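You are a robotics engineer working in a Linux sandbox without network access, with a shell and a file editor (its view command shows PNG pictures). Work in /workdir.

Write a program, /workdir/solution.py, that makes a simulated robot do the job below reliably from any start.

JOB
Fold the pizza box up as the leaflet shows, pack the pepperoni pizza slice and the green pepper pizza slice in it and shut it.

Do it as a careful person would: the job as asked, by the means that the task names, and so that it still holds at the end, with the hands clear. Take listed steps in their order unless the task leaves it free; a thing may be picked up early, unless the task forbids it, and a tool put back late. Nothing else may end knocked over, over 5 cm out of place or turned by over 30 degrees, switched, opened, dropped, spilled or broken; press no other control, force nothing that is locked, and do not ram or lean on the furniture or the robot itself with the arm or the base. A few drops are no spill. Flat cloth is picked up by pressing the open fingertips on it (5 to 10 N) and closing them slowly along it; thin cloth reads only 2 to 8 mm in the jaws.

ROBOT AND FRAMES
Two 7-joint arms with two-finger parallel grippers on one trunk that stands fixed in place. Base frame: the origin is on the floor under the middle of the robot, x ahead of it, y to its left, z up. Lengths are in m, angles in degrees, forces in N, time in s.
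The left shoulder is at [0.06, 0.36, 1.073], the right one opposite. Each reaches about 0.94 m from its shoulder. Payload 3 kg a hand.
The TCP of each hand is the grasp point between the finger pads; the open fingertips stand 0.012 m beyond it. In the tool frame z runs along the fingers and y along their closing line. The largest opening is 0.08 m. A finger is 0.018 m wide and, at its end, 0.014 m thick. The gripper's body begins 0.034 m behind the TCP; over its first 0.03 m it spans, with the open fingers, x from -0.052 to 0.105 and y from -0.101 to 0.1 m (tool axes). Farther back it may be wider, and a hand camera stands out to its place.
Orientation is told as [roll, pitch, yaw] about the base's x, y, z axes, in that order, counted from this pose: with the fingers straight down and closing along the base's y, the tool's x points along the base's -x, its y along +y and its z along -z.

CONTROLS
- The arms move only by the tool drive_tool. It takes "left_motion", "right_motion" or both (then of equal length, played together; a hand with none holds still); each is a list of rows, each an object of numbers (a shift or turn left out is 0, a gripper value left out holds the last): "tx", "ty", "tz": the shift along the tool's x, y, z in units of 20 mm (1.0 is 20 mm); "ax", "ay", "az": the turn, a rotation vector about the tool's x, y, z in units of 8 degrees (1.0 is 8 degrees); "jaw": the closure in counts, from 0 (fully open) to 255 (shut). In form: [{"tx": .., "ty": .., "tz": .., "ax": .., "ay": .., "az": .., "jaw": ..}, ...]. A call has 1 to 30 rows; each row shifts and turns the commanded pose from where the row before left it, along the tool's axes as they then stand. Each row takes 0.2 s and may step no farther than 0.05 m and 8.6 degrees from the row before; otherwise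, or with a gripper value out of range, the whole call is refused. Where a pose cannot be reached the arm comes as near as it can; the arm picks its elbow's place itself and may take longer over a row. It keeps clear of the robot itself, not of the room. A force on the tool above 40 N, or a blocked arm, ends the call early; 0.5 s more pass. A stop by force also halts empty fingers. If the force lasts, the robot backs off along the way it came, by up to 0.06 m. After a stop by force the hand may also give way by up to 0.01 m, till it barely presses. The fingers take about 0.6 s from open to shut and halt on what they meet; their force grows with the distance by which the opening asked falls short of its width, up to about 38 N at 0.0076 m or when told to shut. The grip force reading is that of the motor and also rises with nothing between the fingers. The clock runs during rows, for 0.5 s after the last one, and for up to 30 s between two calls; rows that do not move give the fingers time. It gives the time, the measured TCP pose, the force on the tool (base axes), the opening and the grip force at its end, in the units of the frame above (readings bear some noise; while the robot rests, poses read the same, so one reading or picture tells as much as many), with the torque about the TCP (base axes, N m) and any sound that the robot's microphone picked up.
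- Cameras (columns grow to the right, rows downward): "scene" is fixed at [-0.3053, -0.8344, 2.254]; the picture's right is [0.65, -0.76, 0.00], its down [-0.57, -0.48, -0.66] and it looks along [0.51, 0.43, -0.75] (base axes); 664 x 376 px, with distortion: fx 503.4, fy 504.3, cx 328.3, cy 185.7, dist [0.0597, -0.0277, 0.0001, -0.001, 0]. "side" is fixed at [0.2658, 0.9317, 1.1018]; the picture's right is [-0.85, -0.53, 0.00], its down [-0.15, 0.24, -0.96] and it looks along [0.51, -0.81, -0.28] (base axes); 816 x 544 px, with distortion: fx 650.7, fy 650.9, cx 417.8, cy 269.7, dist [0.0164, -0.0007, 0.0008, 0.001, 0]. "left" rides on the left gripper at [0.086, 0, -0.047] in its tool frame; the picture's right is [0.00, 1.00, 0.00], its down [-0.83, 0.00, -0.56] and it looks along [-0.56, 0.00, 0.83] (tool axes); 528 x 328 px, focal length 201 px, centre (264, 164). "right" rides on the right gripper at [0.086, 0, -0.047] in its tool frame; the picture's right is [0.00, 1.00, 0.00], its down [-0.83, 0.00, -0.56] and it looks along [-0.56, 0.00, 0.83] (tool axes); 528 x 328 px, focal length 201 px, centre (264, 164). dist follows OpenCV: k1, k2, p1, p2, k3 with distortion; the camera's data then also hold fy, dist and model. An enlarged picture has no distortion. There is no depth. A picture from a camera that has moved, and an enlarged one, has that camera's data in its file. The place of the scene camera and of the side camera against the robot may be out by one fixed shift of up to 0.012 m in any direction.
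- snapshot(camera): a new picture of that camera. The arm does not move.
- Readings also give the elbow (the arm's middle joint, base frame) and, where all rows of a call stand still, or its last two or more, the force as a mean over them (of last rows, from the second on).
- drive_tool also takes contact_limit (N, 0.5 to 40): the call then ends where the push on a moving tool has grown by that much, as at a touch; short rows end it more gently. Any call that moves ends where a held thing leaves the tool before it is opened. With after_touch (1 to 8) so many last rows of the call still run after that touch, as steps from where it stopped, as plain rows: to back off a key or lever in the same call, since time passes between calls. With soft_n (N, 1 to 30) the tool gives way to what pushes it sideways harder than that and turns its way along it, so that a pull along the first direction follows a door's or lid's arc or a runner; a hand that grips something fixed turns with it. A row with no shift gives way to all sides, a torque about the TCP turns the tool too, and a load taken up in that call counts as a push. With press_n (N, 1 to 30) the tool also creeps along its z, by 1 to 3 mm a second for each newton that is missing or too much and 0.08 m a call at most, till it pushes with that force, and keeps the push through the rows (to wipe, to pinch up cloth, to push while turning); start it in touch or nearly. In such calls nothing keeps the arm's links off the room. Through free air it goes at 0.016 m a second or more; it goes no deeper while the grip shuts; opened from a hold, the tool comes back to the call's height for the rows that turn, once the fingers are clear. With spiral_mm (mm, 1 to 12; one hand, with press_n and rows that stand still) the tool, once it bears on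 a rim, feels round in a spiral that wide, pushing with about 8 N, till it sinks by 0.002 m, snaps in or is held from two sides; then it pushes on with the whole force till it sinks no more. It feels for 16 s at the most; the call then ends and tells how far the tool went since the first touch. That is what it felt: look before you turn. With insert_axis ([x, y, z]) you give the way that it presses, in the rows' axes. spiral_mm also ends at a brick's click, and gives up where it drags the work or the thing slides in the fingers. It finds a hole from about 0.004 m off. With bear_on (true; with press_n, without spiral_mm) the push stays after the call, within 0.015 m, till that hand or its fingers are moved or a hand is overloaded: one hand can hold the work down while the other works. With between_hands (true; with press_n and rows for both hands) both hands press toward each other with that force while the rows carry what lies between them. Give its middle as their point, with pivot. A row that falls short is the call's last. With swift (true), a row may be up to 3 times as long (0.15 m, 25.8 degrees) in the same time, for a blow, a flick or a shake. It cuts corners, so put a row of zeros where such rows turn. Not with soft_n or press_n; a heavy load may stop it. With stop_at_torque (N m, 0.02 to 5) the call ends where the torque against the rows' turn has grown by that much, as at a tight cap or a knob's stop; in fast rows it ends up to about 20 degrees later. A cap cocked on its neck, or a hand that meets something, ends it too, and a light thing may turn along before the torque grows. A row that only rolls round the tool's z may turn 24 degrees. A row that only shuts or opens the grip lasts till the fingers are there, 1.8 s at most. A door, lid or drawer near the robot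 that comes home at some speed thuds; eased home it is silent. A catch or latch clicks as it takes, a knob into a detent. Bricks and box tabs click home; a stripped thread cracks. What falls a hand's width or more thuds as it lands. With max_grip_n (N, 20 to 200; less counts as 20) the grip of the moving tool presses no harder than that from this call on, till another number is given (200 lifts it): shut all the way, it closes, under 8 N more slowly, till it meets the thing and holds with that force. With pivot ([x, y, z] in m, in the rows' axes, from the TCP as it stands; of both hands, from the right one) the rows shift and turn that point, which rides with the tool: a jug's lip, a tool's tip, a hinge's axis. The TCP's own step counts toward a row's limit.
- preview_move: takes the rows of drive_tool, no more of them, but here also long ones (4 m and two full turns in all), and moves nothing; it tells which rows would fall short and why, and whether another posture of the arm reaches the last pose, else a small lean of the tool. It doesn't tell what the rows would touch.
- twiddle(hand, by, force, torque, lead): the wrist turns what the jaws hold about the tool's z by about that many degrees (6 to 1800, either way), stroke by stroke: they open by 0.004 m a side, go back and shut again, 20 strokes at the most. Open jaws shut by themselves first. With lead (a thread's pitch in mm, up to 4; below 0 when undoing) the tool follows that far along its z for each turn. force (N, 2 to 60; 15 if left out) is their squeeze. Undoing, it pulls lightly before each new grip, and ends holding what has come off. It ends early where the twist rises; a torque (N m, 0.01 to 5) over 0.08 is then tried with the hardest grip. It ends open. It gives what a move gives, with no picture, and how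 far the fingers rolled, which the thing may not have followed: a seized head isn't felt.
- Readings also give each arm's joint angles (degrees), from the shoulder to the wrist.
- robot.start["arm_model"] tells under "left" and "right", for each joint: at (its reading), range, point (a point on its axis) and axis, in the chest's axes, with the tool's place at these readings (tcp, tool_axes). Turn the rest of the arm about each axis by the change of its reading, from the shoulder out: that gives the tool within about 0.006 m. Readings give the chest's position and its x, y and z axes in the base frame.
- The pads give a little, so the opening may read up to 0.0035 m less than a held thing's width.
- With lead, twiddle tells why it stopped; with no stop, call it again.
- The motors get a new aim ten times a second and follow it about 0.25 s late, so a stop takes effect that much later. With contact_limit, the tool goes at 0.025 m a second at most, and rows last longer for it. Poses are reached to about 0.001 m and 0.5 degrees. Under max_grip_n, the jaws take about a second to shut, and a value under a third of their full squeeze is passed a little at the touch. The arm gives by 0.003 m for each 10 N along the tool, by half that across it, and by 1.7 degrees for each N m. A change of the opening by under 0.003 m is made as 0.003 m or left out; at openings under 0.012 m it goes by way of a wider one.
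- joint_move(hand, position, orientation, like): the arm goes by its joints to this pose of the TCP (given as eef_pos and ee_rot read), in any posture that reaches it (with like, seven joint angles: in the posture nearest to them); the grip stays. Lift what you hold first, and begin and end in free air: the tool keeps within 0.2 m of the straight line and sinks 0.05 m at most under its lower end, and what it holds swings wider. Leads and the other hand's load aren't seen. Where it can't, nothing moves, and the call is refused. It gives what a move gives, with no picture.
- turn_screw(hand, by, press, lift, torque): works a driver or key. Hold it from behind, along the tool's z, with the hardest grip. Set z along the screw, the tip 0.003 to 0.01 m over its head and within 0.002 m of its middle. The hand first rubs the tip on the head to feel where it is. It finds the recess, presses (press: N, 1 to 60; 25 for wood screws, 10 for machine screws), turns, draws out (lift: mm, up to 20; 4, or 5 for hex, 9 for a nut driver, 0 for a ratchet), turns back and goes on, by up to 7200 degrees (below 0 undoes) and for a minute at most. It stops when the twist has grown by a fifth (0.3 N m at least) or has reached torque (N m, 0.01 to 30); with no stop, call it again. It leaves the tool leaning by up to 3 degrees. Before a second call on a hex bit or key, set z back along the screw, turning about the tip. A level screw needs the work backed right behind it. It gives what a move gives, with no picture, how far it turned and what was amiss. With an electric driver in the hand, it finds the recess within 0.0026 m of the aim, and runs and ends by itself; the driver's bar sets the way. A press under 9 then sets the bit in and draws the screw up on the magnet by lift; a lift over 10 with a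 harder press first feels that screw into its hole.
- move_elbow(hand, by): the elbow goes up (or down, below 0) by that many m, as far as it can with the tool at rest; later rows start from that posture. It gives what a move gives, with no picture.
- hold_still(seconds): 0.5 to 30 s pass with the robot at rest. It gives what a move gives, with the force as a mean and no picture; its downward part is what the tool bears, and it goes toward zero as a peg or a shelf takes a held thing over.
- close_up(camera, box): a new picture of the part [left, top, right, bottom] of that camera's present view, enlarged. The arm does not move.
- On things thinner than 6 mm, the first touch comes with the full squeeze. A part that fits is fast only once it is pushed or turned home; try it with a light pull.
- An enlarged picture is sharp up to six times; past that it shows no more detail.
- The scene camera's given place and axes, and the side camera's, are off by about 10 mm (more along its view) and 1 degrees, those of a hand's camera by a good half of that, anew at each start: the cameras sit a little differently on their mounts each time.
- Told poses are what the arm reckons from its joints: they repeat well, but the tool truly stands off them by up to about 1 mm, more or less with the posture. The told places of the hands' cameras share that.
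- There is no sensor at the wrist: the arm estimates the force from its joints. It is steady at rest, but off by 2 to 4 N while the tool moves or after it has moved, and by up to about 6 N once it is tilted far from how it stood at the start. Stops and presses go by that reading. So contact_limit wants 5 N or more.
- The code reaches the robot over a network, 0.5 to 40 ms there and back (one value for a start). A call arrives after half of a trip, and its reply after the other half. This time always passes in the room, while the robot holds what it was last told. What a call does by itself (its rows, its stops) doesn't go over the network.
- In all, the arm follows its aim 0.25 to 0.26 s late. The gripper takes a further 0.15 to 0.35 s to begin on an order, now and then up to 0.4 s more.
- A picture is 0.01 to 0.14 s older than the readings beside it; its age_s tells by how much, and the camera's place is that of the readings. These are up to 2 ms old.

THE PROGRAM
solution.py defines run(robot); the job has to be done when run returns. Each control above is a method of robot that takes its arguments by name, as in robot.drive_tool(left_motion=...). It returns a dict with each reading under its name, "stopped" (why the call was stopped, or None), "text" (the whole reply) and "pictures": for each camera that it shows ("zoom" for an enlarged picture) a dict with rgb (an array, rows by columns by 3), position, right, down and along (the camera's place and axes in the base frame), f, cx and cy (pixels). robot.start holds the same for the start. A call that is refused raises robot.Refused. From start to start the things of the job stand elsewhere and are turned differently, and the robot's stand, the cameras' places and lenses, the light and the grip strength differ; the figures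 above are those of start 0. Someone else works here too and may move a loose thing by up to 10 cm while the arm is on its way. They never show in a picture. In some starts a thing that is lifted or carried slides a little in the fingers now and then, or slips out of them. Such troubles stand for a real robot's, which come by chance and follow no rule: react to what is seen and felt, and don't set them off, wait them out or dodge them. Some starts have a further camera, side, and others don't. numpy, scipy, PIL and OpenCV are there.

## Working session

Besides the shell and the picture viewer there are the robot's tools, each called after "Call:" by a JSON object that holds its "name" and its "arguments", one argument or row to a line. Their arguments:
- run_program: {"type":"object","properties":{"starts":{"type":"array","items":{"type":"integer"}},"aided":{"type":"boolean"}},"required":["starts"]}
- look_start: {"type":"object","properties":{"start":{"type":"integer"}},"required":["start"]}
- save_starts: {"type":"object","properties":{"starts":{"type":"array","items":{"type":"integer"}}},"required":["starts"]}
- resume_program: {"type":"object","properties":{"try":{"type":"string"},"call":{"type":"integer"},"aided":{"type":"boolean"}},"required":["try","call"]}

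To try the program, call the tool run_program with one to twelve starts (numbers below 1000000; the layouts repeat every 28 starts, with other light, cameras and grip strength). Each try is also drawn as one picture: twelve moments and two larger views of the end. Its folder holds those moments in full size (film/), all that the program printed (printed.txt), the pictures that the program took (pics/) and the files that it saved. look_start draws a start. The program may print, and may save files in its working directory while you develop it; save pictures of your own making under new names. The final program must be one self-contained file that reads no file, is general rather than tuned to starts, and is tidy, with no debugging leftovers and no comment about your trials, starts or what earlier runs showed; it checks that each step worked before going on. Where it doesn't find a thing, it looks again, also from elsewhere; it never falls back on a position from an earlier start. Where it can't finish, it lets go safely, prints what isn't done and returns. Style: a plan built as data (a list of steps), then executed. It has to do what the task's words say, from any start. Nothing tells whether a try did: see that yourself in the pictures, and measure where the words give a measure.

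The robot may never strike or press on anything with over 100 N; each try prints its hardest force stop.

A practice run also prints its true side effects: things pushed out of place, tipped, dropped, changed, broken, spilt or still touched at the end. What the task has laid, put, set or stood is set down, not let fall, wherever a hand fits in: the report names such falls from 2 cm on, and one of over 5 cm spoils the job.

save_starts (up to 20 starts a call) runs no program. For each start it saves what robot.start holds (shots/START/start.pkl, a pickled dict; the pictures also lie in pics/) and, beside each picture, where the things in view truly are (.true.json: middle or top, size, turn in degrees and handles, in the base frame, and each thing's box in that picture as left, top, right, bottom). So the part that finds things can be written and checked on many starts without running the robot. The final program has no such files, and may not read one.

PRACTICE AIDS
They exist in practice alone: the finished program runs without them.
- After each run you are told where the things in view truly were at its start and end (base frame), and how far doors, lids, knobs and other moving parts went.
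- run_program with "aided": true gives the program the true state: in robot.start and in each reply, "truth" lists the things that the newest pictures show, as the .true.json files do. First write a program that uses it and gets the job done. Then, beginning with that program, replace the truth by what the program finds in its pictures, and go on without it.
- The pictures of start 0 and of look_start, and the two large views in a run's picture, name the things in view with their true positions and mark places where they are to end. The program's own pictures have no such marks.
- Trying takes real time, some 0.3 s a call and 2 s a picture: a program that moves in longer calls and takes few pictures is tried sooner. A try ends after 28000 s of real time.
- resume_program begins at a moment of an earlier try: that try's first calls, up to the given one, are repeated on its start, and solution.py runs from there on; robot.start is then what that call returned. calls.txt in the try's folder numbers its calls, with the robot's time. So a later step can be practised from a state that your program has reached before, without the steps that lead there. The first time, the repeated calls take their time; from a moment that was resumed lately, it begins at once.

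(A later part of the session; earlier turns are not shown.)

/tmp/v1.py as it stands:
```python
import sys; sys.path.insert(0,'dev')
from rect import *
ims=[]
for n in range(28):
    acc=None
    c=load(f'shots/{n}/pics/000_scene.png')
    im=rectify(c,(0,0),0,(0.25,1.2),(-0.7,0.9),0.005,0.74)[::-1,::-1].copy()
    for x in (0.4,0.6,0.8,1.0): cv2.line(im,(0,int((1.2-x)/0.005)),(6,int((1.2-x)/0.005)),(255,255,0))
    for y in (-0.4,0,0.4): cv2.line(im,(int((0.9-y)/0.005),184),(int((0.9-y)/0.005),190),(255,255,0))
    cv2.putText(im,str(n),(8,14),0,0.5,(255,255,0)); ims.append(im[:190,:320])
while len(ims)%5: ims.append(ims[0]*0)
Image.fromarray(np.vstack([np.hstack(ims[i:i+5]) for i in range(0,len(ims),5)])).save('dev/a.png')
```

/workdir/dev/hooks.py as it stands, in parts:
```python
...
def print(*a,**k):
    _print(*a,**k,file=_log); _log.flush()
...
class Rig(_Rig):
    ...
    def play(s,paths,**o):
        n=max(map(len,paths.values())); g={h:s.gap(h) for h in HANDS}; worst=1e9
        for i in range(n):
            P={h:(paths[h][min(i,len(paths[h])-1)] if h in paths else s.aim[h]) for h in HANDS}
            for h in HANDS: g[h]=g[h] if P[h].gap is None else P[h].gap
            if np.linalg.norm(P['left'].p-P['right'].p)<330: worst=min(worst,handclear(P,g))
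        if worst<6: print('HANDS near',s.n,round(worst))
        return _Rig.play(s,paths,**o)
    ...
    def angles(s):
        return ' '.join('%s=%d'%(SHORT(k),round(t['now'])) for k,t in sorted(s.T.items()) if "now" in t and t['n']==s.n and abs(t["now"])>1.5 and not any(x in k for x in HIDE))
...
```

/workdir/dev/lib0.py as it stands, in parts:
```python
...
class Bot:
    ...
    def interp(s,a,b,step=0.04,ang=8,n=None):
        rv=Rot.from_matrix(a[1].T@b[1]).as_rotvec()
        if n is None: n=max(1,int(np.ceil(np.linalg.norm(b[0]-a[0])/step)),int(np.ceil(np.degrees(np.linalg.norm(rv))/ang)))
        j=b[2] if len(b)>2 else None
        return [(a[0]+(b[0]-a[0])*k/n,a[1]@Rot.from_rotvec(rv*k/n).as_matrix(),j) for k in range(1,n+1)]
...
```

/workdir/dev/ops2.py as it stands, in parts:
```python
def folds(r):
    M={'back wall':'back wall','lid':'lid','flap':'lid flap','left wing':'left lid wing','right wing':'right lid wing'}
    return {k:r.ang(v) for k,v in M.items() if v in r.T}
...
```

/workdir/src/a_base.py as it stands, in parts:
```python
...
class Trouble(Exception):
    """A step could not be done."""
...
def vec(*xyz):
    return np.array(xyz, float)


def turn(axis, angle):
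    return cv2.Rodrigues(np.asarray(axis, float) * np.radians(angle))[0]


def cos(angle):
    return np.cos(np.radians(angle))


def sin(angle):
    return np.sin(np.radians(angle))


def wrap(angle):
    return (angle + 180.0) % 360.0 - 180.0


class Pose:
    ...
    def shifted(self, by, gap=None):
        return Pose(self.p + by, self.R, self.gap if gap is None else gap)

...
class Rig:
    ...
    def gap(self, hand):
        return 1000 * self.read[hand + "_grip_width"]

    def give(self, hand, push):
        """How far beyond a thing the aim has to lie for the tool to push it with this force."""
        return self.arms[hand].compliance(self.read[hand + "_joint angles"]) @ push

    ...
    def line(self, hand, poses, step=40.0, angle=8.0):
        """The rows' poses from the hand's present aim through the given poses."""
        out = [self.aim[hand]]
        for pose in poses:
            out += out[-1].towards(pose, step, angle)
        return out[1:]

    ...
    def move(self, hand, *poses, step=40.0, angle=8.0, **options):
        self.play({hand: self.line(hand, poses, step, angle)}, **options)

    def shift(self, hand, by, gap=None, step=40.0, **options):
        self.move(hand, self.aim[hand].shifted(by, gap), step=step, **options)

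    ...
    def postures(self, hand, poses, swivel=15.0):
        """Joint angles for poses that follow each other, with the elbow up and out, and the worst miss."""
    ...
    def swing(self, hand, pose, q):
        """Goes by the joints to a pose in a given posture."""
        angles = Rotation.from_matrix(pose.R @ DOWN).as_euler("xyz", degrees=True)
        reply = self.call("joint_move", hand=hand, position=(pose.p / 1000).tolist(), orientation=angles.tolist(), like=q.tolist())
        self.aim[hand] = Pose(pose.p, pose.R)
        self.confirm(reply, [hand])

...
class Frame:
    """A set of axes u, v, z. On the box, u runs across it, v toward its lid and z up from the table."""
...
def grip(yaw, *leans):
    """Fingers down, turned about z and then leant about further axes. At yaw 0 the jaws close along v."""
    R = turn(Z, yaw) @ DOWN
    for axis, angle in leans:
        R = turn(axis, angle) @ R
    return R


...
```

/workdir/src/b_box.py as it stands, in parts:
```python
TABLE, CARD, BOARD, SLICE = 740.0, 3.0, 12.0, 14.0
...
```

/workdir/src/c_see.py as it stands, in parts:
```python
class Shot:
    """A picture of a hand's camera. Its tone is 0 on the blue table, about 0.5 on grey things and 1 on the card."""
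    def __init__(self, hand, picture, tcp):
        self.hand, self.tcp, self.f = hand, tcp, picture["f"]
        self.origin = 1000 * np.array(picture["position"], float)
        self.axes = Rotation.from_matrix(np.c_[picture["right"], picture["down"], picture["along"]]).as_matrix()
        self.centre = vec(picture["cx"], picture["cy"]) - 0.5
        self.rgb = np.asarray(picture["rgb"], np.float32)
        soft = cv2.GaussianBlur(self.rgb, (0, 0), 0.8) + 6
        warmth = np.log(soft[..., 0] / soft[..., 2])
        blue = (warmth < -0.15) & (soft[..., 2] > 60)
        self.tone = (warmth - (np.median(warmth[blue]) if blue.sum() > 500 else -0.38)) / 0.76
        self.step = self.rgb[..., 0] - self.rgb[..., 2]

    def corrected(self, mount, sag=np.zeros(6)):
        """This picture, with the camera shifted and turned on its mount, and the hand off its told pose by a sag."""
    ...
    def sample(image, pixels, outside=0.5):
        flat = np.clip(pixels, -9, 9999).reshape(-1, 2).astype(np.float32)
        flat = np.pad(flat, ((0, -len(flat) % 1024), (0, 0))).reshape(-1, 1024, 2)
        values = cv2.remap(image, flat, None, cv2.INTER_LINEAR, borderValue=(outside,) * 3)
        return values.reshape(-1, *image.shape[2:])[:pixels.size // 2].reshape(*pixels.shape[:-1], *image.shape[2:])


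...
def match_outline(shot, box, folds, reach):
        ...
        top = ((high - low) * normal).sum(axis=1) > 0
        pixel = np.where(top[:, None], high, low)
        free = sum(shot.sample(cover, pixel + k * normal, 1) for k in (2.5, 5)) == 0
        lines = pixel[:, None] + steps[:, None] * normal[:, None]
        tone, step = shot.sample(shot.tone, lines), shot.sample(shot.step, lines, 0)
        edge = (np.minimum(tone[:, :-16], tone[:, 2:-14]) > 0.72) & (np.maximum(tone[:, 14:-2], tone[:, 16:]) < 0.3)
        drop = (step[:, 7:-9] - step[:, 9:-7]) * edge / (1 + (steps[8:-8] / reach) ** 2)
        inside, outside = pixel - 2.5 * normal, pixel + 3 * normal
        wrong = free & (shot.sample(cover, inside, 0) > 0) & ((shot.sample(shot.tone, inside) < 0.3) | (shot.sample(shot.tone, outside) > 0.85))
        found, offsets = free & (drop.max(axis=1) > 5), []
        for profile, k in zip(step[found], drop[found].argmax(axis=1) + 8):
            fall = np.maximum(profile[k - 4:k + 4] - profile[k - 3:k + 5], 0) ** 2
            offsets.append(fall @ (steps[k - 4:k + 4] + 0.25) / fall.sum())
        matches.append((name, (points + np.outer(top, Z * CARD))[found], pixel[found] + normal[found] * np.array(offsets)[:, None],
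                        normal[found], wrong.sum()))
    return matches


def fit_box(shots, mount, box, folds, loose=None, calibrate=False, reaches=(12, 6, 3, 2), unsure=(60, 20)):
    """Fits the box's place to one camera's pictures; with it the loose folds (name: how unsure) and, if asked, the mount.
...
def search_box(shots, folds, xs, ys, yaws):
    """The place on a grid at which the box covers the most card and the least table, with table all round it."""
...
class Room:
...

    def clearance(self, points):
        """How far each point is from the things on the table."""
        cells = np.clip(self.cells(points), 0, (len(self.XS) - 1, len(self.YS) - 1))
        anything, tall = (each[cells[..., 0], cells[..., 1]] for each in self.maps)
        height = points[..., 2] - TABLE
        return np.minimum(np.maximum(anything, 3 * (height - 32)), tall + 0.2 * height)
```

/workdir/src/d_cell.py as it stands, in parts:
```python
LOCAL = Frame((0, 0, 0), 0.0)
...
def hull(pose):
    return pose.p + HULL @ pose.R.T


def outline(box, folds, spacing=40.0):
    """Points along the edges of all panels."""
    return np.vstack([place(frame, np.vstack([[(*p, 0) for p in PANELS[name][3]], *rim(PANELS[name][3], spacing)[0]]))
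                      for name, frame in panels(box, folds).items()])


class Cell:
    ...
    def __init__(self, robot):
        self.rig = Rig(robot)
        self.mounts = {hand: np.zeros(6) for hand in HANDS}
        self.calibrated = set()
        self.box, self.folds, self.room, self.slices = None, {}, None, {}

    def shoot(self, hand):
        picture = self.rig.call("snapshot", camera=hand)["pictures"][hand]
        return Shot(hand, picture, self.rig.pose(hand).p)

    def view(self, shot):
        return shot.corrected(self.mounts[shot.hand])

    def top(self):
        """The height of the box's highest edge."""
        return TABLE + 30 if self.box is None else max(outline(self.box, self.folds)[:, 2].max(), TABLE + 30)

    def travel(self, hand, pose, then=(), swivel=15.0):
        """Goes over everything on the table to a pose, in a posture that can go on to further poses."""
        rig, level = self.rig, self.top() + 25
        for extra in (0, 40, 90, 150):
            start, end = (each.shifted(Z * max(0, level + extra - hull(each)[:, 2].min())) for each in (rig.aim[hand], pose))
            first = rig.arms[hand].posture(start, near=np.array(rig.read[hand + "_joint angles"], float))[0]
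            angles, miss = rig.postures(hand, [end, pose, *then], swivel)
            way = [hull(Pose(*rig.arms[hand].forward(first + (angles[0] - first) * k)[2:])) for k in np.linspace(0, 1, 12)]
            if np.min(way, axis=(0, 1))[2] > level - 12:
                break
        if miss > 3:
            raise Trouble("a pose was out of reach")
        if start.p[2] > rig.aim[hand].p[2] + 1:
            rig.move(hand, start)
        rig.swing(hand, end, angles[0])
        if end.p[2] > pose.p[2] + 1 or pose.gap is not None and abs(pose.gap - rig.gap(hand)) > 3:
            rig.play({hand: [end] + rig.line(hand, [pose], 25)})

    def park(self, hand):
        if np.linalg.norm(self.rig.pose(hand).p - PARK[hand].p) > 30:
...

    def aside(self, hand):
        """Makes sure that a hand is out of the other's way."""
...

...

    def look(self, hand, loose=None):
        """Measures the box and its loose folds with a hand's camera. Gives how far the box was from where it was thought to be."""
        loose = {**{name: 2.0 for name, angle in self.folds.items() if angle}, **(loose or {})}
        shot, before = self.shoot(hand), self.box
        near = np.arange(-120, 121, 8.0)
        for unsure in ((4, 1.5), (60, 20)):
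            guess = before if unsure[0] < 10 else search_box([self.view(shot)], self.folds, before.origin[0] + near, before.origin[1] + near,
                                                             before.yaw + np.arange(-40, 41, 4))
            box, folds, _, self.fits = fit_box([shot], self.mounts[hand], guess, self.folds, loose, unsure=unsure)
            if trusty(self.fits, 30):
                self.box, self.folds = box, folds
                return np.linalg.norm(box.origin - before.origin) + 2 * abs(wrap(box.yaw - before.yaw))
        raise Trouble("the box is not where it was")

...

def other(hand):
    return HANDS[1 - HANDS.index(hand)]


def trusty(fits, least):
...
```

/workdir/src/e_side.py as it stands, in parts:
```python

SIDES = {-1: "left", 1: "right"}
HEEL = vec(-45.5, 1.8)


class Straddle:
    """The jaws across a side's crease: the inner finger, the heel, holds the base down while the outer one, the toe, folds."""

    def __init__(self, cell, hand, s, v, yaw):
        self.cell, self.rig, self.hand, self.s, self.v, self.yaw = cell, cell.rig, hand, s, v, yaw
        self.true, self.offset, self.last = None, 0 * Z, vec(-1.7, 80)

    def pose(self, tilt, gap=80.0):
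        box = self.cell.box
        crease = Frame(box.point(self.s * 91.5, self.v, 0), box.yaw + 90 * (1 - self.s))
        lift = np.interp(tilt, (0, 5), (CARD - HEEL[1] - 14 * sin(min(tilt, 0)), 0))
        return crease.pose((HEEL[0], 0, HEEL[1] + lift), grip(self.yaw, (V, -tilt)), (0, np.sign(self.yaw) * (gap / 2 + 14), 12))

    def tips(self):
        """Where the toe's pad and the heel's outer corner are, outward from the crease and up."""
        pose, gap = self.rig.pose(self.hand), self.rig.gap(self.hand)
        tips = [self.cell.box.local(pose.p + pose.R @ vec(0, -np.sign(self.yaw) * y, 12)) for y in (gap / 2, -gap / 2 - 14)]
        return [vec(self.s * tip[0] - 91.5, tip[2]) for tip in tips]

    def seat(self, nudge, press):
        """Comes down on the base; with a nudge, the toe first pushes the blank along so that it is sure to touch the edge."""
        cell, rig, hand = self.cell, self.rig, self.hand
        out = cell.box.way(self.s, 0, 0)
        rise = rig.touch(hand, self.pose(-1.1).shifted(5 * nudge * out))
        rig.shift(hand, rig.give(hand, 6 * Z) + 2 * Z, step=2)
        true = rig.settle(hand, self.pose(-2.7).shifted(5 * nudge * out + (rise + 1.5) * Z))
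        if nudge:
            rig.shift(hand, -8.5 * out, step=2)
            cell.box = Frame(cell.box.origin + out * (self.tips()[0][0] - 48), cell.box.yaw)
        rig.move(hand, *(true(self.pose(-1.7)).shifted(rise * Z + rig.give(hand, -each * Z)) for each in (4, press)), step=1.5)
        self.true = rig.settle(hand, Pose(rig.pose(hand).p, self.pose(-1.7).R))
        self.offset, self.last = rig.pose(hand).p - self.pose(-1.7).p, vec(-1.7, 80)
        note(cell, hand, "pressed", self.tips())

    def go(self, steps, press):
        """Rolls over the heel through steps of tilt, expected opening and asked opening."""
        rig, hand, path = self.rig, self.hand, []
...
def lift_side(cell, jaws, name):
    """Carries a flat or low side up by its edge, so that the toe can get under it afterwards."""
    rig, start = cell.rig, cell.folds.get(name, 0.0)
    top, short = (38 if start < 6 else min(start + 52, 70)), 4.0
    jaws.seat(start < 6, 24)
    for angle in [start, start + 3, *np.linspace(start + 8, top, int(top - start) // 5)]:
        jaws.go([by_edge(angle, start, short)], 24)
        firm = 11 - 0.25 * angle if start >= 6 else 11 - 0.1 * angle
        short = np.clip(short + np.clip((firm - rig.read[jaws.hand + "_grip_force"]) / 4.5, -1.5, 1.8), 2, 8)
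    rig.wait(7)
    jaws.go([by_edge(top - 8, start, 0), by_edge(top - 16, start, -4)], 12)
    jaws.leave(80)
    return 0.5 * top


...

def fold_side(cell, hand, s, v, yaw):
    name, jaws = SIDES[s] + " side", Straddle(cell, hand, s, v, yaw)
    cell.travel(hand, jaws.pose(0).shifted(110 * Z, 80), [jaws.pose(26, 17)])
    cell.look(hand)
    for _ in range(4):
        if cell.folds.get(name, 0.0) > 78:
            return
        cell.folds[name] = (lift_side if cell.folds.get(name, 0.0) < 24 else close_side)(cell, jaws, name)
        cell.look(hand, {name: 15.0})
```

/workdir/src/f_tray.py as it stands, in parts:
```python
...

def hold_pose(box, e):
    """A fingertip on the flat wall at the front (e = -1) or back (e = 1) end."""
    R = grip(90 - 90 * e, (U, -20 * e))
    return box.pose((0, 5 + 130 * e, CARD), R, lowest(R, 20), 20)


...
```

```bash
cd /workdir; cp -r src /tmp/src_bak1; python3 - <<'E'
import re
def sub(f,a,b,n=1):
    s=open(f).read(); assert s.count(a)>=1,(f,a); open(f,'w').write(s.replace(a,b) if n==0 else s.replace(a,b,n))

# ---- room: mask
sub('src/c_see.py','''    def clearance(self, points):
        """How far each point is from the things on the table."""
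        cells = np.clip(self.cells(points), 0, (len(self.XS) - 1, len(self.YS) - 1))
        anything, tall = (each[cells[..., 0], cells[..., 1]] for each in self.maps)
        height = points[..., 2] - TABLE
        return np.minimum(np.maximum(anything, 3 * (height - 32)), tall + 0.2 * height)
''','''    def clearance(self, points):
        """How far each point is from the things on the table."""
        cells = np.clip(self.cells(points), 0, (len(self.XS) - 1, len(self.YS) - 1))
        anything, tall = (each[cells[..., 0], cells[..., 1]] for each in self.maps)
        height = points[..., 2] - TABLE
        return np.minimum(np.maximum(anything, 3 * (height - 32)), tall + 0.2 * height)

    def bare(self, shot):
        """The pixels of a picture whose rays end on free table."""
        rows, columns = np.indices(shot.tone.shape)
        rays = np.dstack([columns - shot.centre[0], rows - shot.centre[1], np.full(rows.shape, shot.f)]) @ shot.axes.T
        points = shot.origin + rays * (TABLE - shot.origin[2]) / np.minimum(rays[..., 2:], -1)
        return (self.clearance(points) > 8) & (points[..., 0] > self.edge + 8)
''')
sub('src/c_see.py','''        self.step = self.rgb[..., 0] - self.rgb[..., 2]
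''','''        self.step = self.rgb[..., 0] - self.rgb[..., 2]
        self.bare = np.ones(self.tone.shape, np.uint8)
''')
sub('src/c_see.py','''        wrong = free & (shot.sample(cover, inside, 0) > 0) & ((shot.sample(shot.tone, inside) < 0.3) | (shot.sample(shot.tone, outside) > 0.85))
''','''        surplus = (shot.sample(shot.tone, outside) > 0.85) & (shot.sample(shot.bare, outside, 0) > 0)
        wrong = free & (shot.sample(cover, inside, 0) > 0) & ((shot.sample(shot.tone, inside) < 0.3) | surplus)
''')

# ---- cell
sub('src/d_cell.py','''        self.box, self.folds, self.room, self.slices = None, {}, None, {}
''','''        self.box, self.folds, self.room, self.slices, self.packed = None, {}, None, {}, {}
        self.hold = None
''')
sub('src/d_cell.py','''        return Shot(hand, picture, self.rig.pose(hand).p)
''','''        shot = Shot(hand, picture, self.rig.pose(hand).p)
        if self.room:
            shot.bare = np.uint8(self.room.bare(self.view(shot)))
        return shot
''')
sub('src/d_cell.py','''    def travel(self, hand, pose, then=(), swivel=15.0):
        """Goes over everything on the table to a pose, in a posture that can go on to further poses."""
        rig, level = self.rig, self.top() + 25
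        for extra in (0, 40, 90, 150):
            start, end = (each.shifted(Z * max(0, level + extra - hull(each)[:, 2].min())) for each in (rig.aim[hand], pose))
''','''    def aloft(self, pose, level):
        """A pose above a given one, over a level and far enough from tall things for the hand to turn."""
        pose = pose.shifted(Z * max(0, level - hull(pose)[:, 2].min()))
        return pose.shifted(-U * np.clip(125 - self.room.clearance(pose.p), 0, 90)) if self.room else pose

    def travel(self, hand, pose, then=(), swivel=15.0):
        """Goes over everything on the table to a pose, in a posture that can go on to further poses."""
        rig, level = self.rig, self.top() + 25
        for extra in (0, 40, 90, 150):
            start, end = (self.aloft(each, level + extra) for each in (rig.aim[hand], pose))
''')
sub('src/d_cell.py','''        if start.p[2] > rig.aim[hand].p[2] + 1:
            rig.move(hand, start)
        rig.swing(hand, end, angles[0])
        if end.p[2] > pose.p[2] + 1 or pose.gap is not None and abs(pose.gap - rig.gap(hand)) > 3:
            rig.play({hand: [end] + rig.line(hand, [pose], 25)})
''','''        if np.linalg.norm(start.p - rig.aim[hand].p) > 1:
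            rig.move(hand, rig.aim[hand].shifted(Z * (start.p - rig.aim[hand].p)), start)
        rig.swing(hand, end, angles[0])
        if np.linalg.norm(end.p - pose.p) > 1 or pose.gap is not None and abs(pose.gap - rig.gap(hand)) > 3:
            rig.move(hand, pose.shifted(Z * (end.p - pose.p)), pose, step=25)
''')
s=open('src/d_cell.py').read()
a=s.index('    def look(self'); b=s.index('def other(')
s=s[:a]+'''    def look(self, hand, loose=None, shapes=()):
        """Measures the box and its loose folds with a hand's camera. Of other shapes that it may have, one is taken if it fits clearly better."""
        loose = {**{name: 2.0 for name, angle in self.folds.items() if angle}, **{name: 12.0 for shape in shapes for name in shape}, **(loose or {})}
        shot, guess, near = self.shoot(hand), self.box, np.arange(-120, 121, 8.0)
        for unsure in ((4, 1.5), (60, 20)):
            if unsure[0] > 10:
                guess = search_box([self.view(shot)], self.folds, guess.origin[0] + near, guess.origin[1] + near, guess.yaw + np.arange(-40, 41, 4))
            tries = [fit_box([shot], self.mounts[hand], guess, {**self.folds, **shape}, loose, unsure=unsure) for shape in ({}, *shapes)]
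            merits = [sum(each[3].values()) @ (1, -2) for each in tries]
            box, folds, _, self.fits = tries[np.argmax(merits + 8 * np.eye(len(tries))[0])]
            if len(tries) > 1: print("MERIT", merits)
            if trusty(self.fits, 30):
                self.box, self.folds = box, folds
                return
        raise Trouble("the box is not where it was")

    def inspect(self, hand, loose=None, shapes=()):
        """Looks at the box from above its side, where the lid's angle shows best."""
        s = 1 if hand == "left" else -1
        self.aside(other(hand))
        eye = self.box.pose((s * 110, 40, max(240, self.top() - TABLE + 30)), grip(90 + 90 * s), gap=80)
        self.travel(hand, self.within(hand, eye))
        self.look(hand, loose, shapes)

    def within(self, hand, pose):
        """A pose as near to a given one as the hand's reach and the tall things let it be."""
        arm = self.rig.arms[hand]
        for _ in range(40):
            if arm.spare(pose.p, pose.R[:, 2]) > 30 and self.room.clearance(hull(pose)).min() > 15:
                break
            pose = pose.shifted(0.012 * (arm.points[1] - pose.p) * (1, 1, 0))
        return pose

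    def angle(self, *names):
        return sum(self.folds.get(name, 0.0) for name in names)


'''+s[b:]
open('src/d_cell.py','w').write(s)

# ---- side
sub('src/e_side.py','''    def pose(self, tilt, gap=80.0):
        box = self.cell.box
''','''    def pose(self, tilt, gap=80.0, box=None):
        box = box or self.cell.box
''')
s=open('src/e_side.py').read()
a=s.index('def fold_side(')
s=s[:a]+'''def straddles(cell, yaws):
    """The ways to take a side that is not folded yet, the one that has been begun first."""
    todo = [s for s in SIDES if cell.angle(SIDES[s] + " side") < UPRIGHT]
    begun = [s for s in todo if cell.angle(SIDES[s] + " side") > 6]
    return [Straddle(cell, "left", s, -50 * np.sign(yaw), yaw) for s in begun or todo for yaw in yaws]


def side_poses(cell):
    return [pose for jaws in straddles(cell, (-90,)) for pose in jaws.poses()]


def fold_side(cell):
    """Folds up the side that is easiest to get at, in as many goes as it takes."""
    yaw = min((-90, 90), key=lambda each: abs(wrap(cell.box.yaw + each + 70)))
    jaws = min(straddles(cell, (yaw,)), key=lambda each: hand_strain(cell, lie(cell.box)[None], each.poses()) + each.pose(0).p[0] / 100)
    name = SIDES[jaws.s] + " side"
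    cell.aside(other(jaws.hand))
    cell.travel(jaws.hand, jaws.pose(0).shifted(110 * Z, 80), [jaws.pose(26, 17)])
    cell.look(jaws.hand)
    for _ in range(4):
        before = cell.angle(name)
        cell.folds[name] = (lift_side if before < 24 else close_side)(cell, jaws, name)
        cell.look(jaws.hand, {name: 15.0}, [{name: before}])
        if cell.angle(name) >= UPRIGHT:
            return
'''
s=s.replace('HEEL = vec(-45.5, 1.8)\n','HEEL = vec(-45.5, 1.8)\nUPRIGHT = 74.0\n')
s=s.replace('''    def tips(self):''','''    def poses(self):
        return [(self.hand, self.pose(tilt, gap, LOCAL)) for tilt, gap in ((0, 80), (26, 17))]

    def tips(self):''')
s=s.replace('start = cell.rig, cell.folds.get(name, 0.0)','start = cell.rig, cell.angle(name)')
open('src/e_side.py','w').write(s)

# ---- tray
s=open('src/f_tray.py').read()
a=s.index('def hold_pose(')
open('src/f_tray.py','w').write('\n\n'+s[a:])
open('src/e_place.py','w').write('''

SIDES = {-1: "left", 1: "right"}
UPRIGHT = 74.0


class Pinch:
    """A hold on a standing side by its faces."""

    def __init__(self, hand, s, v, yaw, lean):
        self.hand, self.s, self.v, self.yaw, self.lean, self.angle = hand, s, v, yaw, lean, 90.0

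    def pose(self, box, gap=None):
        at = (self.s * (91.5 + 26 * cos(self.angle)), self.v, 1.5 + 26 * sin(self.angle))
        return box.pose(at, grip(self.yaw, (U, self.lean), (V, self.s * (90 - self.angle))), gap=gap)

    def take(self, cell, then=()):
        rig, name = cell.rig, SIDES[self.s] + " side"
        self.angle = min(cell.angle(name), 90)
        cell.travel(self.hand, self.pose(cell.box, 40).shifted(90 * Z), [self.pose(box) for box in (cell.box, *then)])
        cell.look(self.hand)
        rig.move(self.hand, self.pose(cell.box).shifted(35 * Z), self.pose(cell.box), step=15)
        rig.jaws(self.hand, 0, 6)
        cell.hold = self
        self.check(cell)

    def check(self, cell):
        if not 0.8 < cell.rig.gap(self.hand) < 6:
            raise Trouble("the jaws do not hold the %s side" % SIDES[self.s])

    def press(self, cell, force):
        cell.rig.move(self.hand, self.pose(cell.box).shifted(cell.rig.give(self.hand, -force * Z)), step=2)

    def carry(self, cell, boxes):
        for k in range(0, len(boxes), 8):
            cell.rig.move(self.hand, *(self.pose(box).shifted(0.5 * Z) for box in boxes[k:k + 8]), step=12, angle=4)
            cell.box = boxes[k:k + 8][-1]
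            self.check(cell)

    def release(self, cell):
        rig, cell.hold = cell.rig, None
        aim, low = rig.aim[self.hand], self.pose(cell.box)
        if np.linalg.norm((aim.p - low.p)[:2]) > 25:
            low = aim.shifted(Z * (low.p - aim.p))
        if rig.gap(self.hand) > 0.8:
            rig.move(self.hand, low, step=3, angle=3)
        rig.jaws(self.hand, 30, 4)
        rig.shift(self.hand, 90 * Z, step=20)


def lie(box):
    return vec(*box.origin[:2], box.yaw)


def laid(points, places):
    """Points given in the box's axes, for each of the places (x, y, yaw) where the box may lie."""
    (x, y, yaw), (u, v, z) = places.T[..., None], np.transpose(points)
    return np.dstack([x + cos(yaw) * u - sin(yaw) * v, y + sin(yaw) * u + cos(yaw) * v, TABLE + z + 0 * x])


def lack(margin, wanted, scale):
    return (np.maximum(wanted - margin, 0) / scale) ** 2


def box_strain(cell, places):
    """How badly each place suits the box: it should be clear of other things and lie on the table."""
    shape = outline(LOCAL, cell.folds)
    points = laid(shape, places)
    borne = (shape[:, 2] < 10) & (np.abs(shape[:, 1]) < 150)
    return lack(cell.room.clearance(points).min(axis=1), 25, 7) + lack(points[:, borne, 0].min(axis=1) - cell.room.edge, 20, 10)


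def hand_strain(cell, places, poses):
    """How badly each place suits the hands' poses on the box: they should be within reach and clear of other things."""
    spare = []
    for hand, pose in poses:
        ends = laid([pose.p, pose.p + pose.R[:, 2]], places)
        spare.append(cell.rig.arms[hand].spare(ends[:, 0], ends[:, 1] - ends[:, 0]))
    room = cell.room.clearance(laid(np.vstack([hull(pose) for _, pose in poses]), places)).min(axis=1)
    return lack(np.min(spare, axis=0), 35, 8) + lack(room, 25, 7)


def best_place(cell, poses, handy):
    """The place near a handy one that best suits the box and the poses, or None if the box lies about as well."""
    def cost(places):
        off = (places - handy) / (100, 100, 12)
        return box_strain(cell, places) + hand_strain(cell, places, poses) + (off ** 2).sum(axis=1)

    here = lie(cell.box)
    here[2] = handy[2] + wrap(here[2] - handy[2])
    best = vec(*handy)
    for step in (vec(30, 30, 7), vec(10, 10, 2.5)):
        places = best + step * (np.indices((13, 13, 9)).reshape(3, -1).T - (6, 6, 4))
        best = places[cost(places).argmin()]
    return best if np.diff(cost(np.array([best, here])))[0] > 2 else None


def best_slide(cell, goal):
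    """A pinch and the places along a way to a goal: straight, or turning at a spot that has room for it."""
    here, routes = lie(cell.box), []
    turns = wrap(goal[2] - here[2]) + vec(-360, 0, 360)
    for yaw in here[2] + turns[np.abs(turns) < 230]:
        end = vec(*goal[:2], yaw)
        routes.append([here, (2 * here + end) / 3, (here + 2 * end) / 3, end])
        routes += [[here, (x, y, here[2]), (x, y, yaw), end] for x in range(480, 700, 30) for y in range(40, 400, 40)]
    routes = np.array(routes)
    shares = np.linspace(0, 3, 37)
    ways = np.einsum("rkc,ks->rsc", routes, [np.interp(shares, range(4), unit) for unit in np.eye(4)])
    lengths = np.linalg.norm(np.diff(routes * (1, 1, 3), axis=1), axis=2).sum(axis=1)
    costs = box_strain(cell, ways.reshape(-1, 3)).reshape(len(ways), -1).mean(axis=1) + lengths / 400
    v = 50 if cell.angle("back wall") < 15 else -20
    choices = []
    for pinch in [Pinch(hand, s, v, yaw, 0) for hand in cell.calibrated for s in SIDES for yaw in (-90, 90) if cell.angle(SIDES[s] + " side") > 60]:
        strain = hand_strain(cell, ways.reshape(-1, 3), [(pinch.hand, pinch.pose(LOCAL))]).reshape(len(ways), -1)
        total = costs + strain.mean(axis=1) + 0.2 * strain.max(axis=1) + 0.1 * pinch.s
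        choices += [(total[k], pinch, ways[k]) for k in np.argsort(total)[:3]]
    for _, pinch, way in sorted(choices, key=lambda each: each[0]):
        boxes = [Frame((x, y, TABLE), yaw) for x, y, yaw in way]
        if cell.rig.postures(pinch.hand, [pinch.pose(box) for box in boxes[::3]])[1] < 1:
            return pinch, boxes
    raise Trouble("no hand can slide the box to where it is needed")


def arrange(cell, poses, handy):
    """Slides the box by a standing side to where the hands can work on it, if it does not lie there."""
    goal = best_place(cell, poses, handy)
    if goal is None:
        return
    pinch, boxes = best_slide(cell, goal)
    print("SLIDE", lie(cell.box), "->", lie(boxes[12]), lie(boxes[24]), goal, pinch.hand, pinch.s, pinch.yaw)
    cell.park(other(pinch.hand))
    pinch.take(cell, boxes[3::3])
    if np.linalg.norm(cell.box.origin - boxes[0].origin) > 10:
        pinch.release(cell)
        raise Trouble("the box has been moved")
    pinch.carry(cell, boxes[1:])
    pinch.release(cell)
    cell.look(pinch.hand)
''')
sub('src/e_side.py','SIDES = {-1: "left", 1: "right"}\n','')
sub('src/e_side.py','UPRIGHT = 74.0\n','')
E
cat dev/v1.py | head -30; cat dev/armmodel.txt | cut -c1-200
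```

```text
import pickle,time,sys
exec(''.join(open('/workdir/src/'+f).read() for f in('a_base.py','b_box.py','c_see.py')))
np.set_printoptions(precision=2,suppress=True,linewidth=200)
def truebox(T):
    T={t['name'].replace('pizza box ',''):t for t in T}
    M={'pizza box':(0,0),'right side':(91.5,0),'left side':(-91.5,0),'front wall':(0,-96.5),'back wall':(0,96.5)}
    ks=[k for k in M if k in T]
    A=np.array([M[k] for k in ks]);Q=1000*np.array([T[k].get('pivot',T[k]['centre'])[:2] for k in ks]);a=A-A.mean(0);q=Q-Q.mean(0)
    th=np.degrees(np.arctan2((a[:,0]*q[:,1]-a[:,1]*q[:,0]).sum(),(a*q).sum()))
    return Frame((*(Q.mean(0)-turn(Z,th)[:2,:2]@A.mean(0)),740),th)
def show(B): return np.r_[B.origin[:2],B.yaw]
def draw(shot,box,folds,k=2):
    im=cv2.resize(shot.rgb.astype(np.uint8),None,fx=k,fy=k,interpolation=cv2.INTER_CUBIC)
    for n,(_,_,_,o) in PANELS.items():
        p=shot.project(place(panel(box,n,folds),np.array([(*q,3) for q in o],float)))
        cv2.polylines(im,[np.int32(((np.clip(p,-3000,3000)+0.5)*k-0.5)*16)],True,(255,0,255),1,cv2.LINE_AA,4)
    for n,P,px,nn,w in match_outline(shot,box,folds,3):
        for p in px: cv2.circle(im,tuple(np.int32((p+0.5)*k)),1,(0,255,0),-1)
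    return im
ARM_MODEL={'left': {'at': [14.64, 2.99, 5.86, 122.74, -0.44, 54.37, 20.79], 'range': [[-164.0, 164.0], [-99.0, 99.0], [-164.0, 164.0], [6.0, 174.0], [-164.0, 164.0], [-33.0, 179.0], [-209.0, 119.0]], 
```

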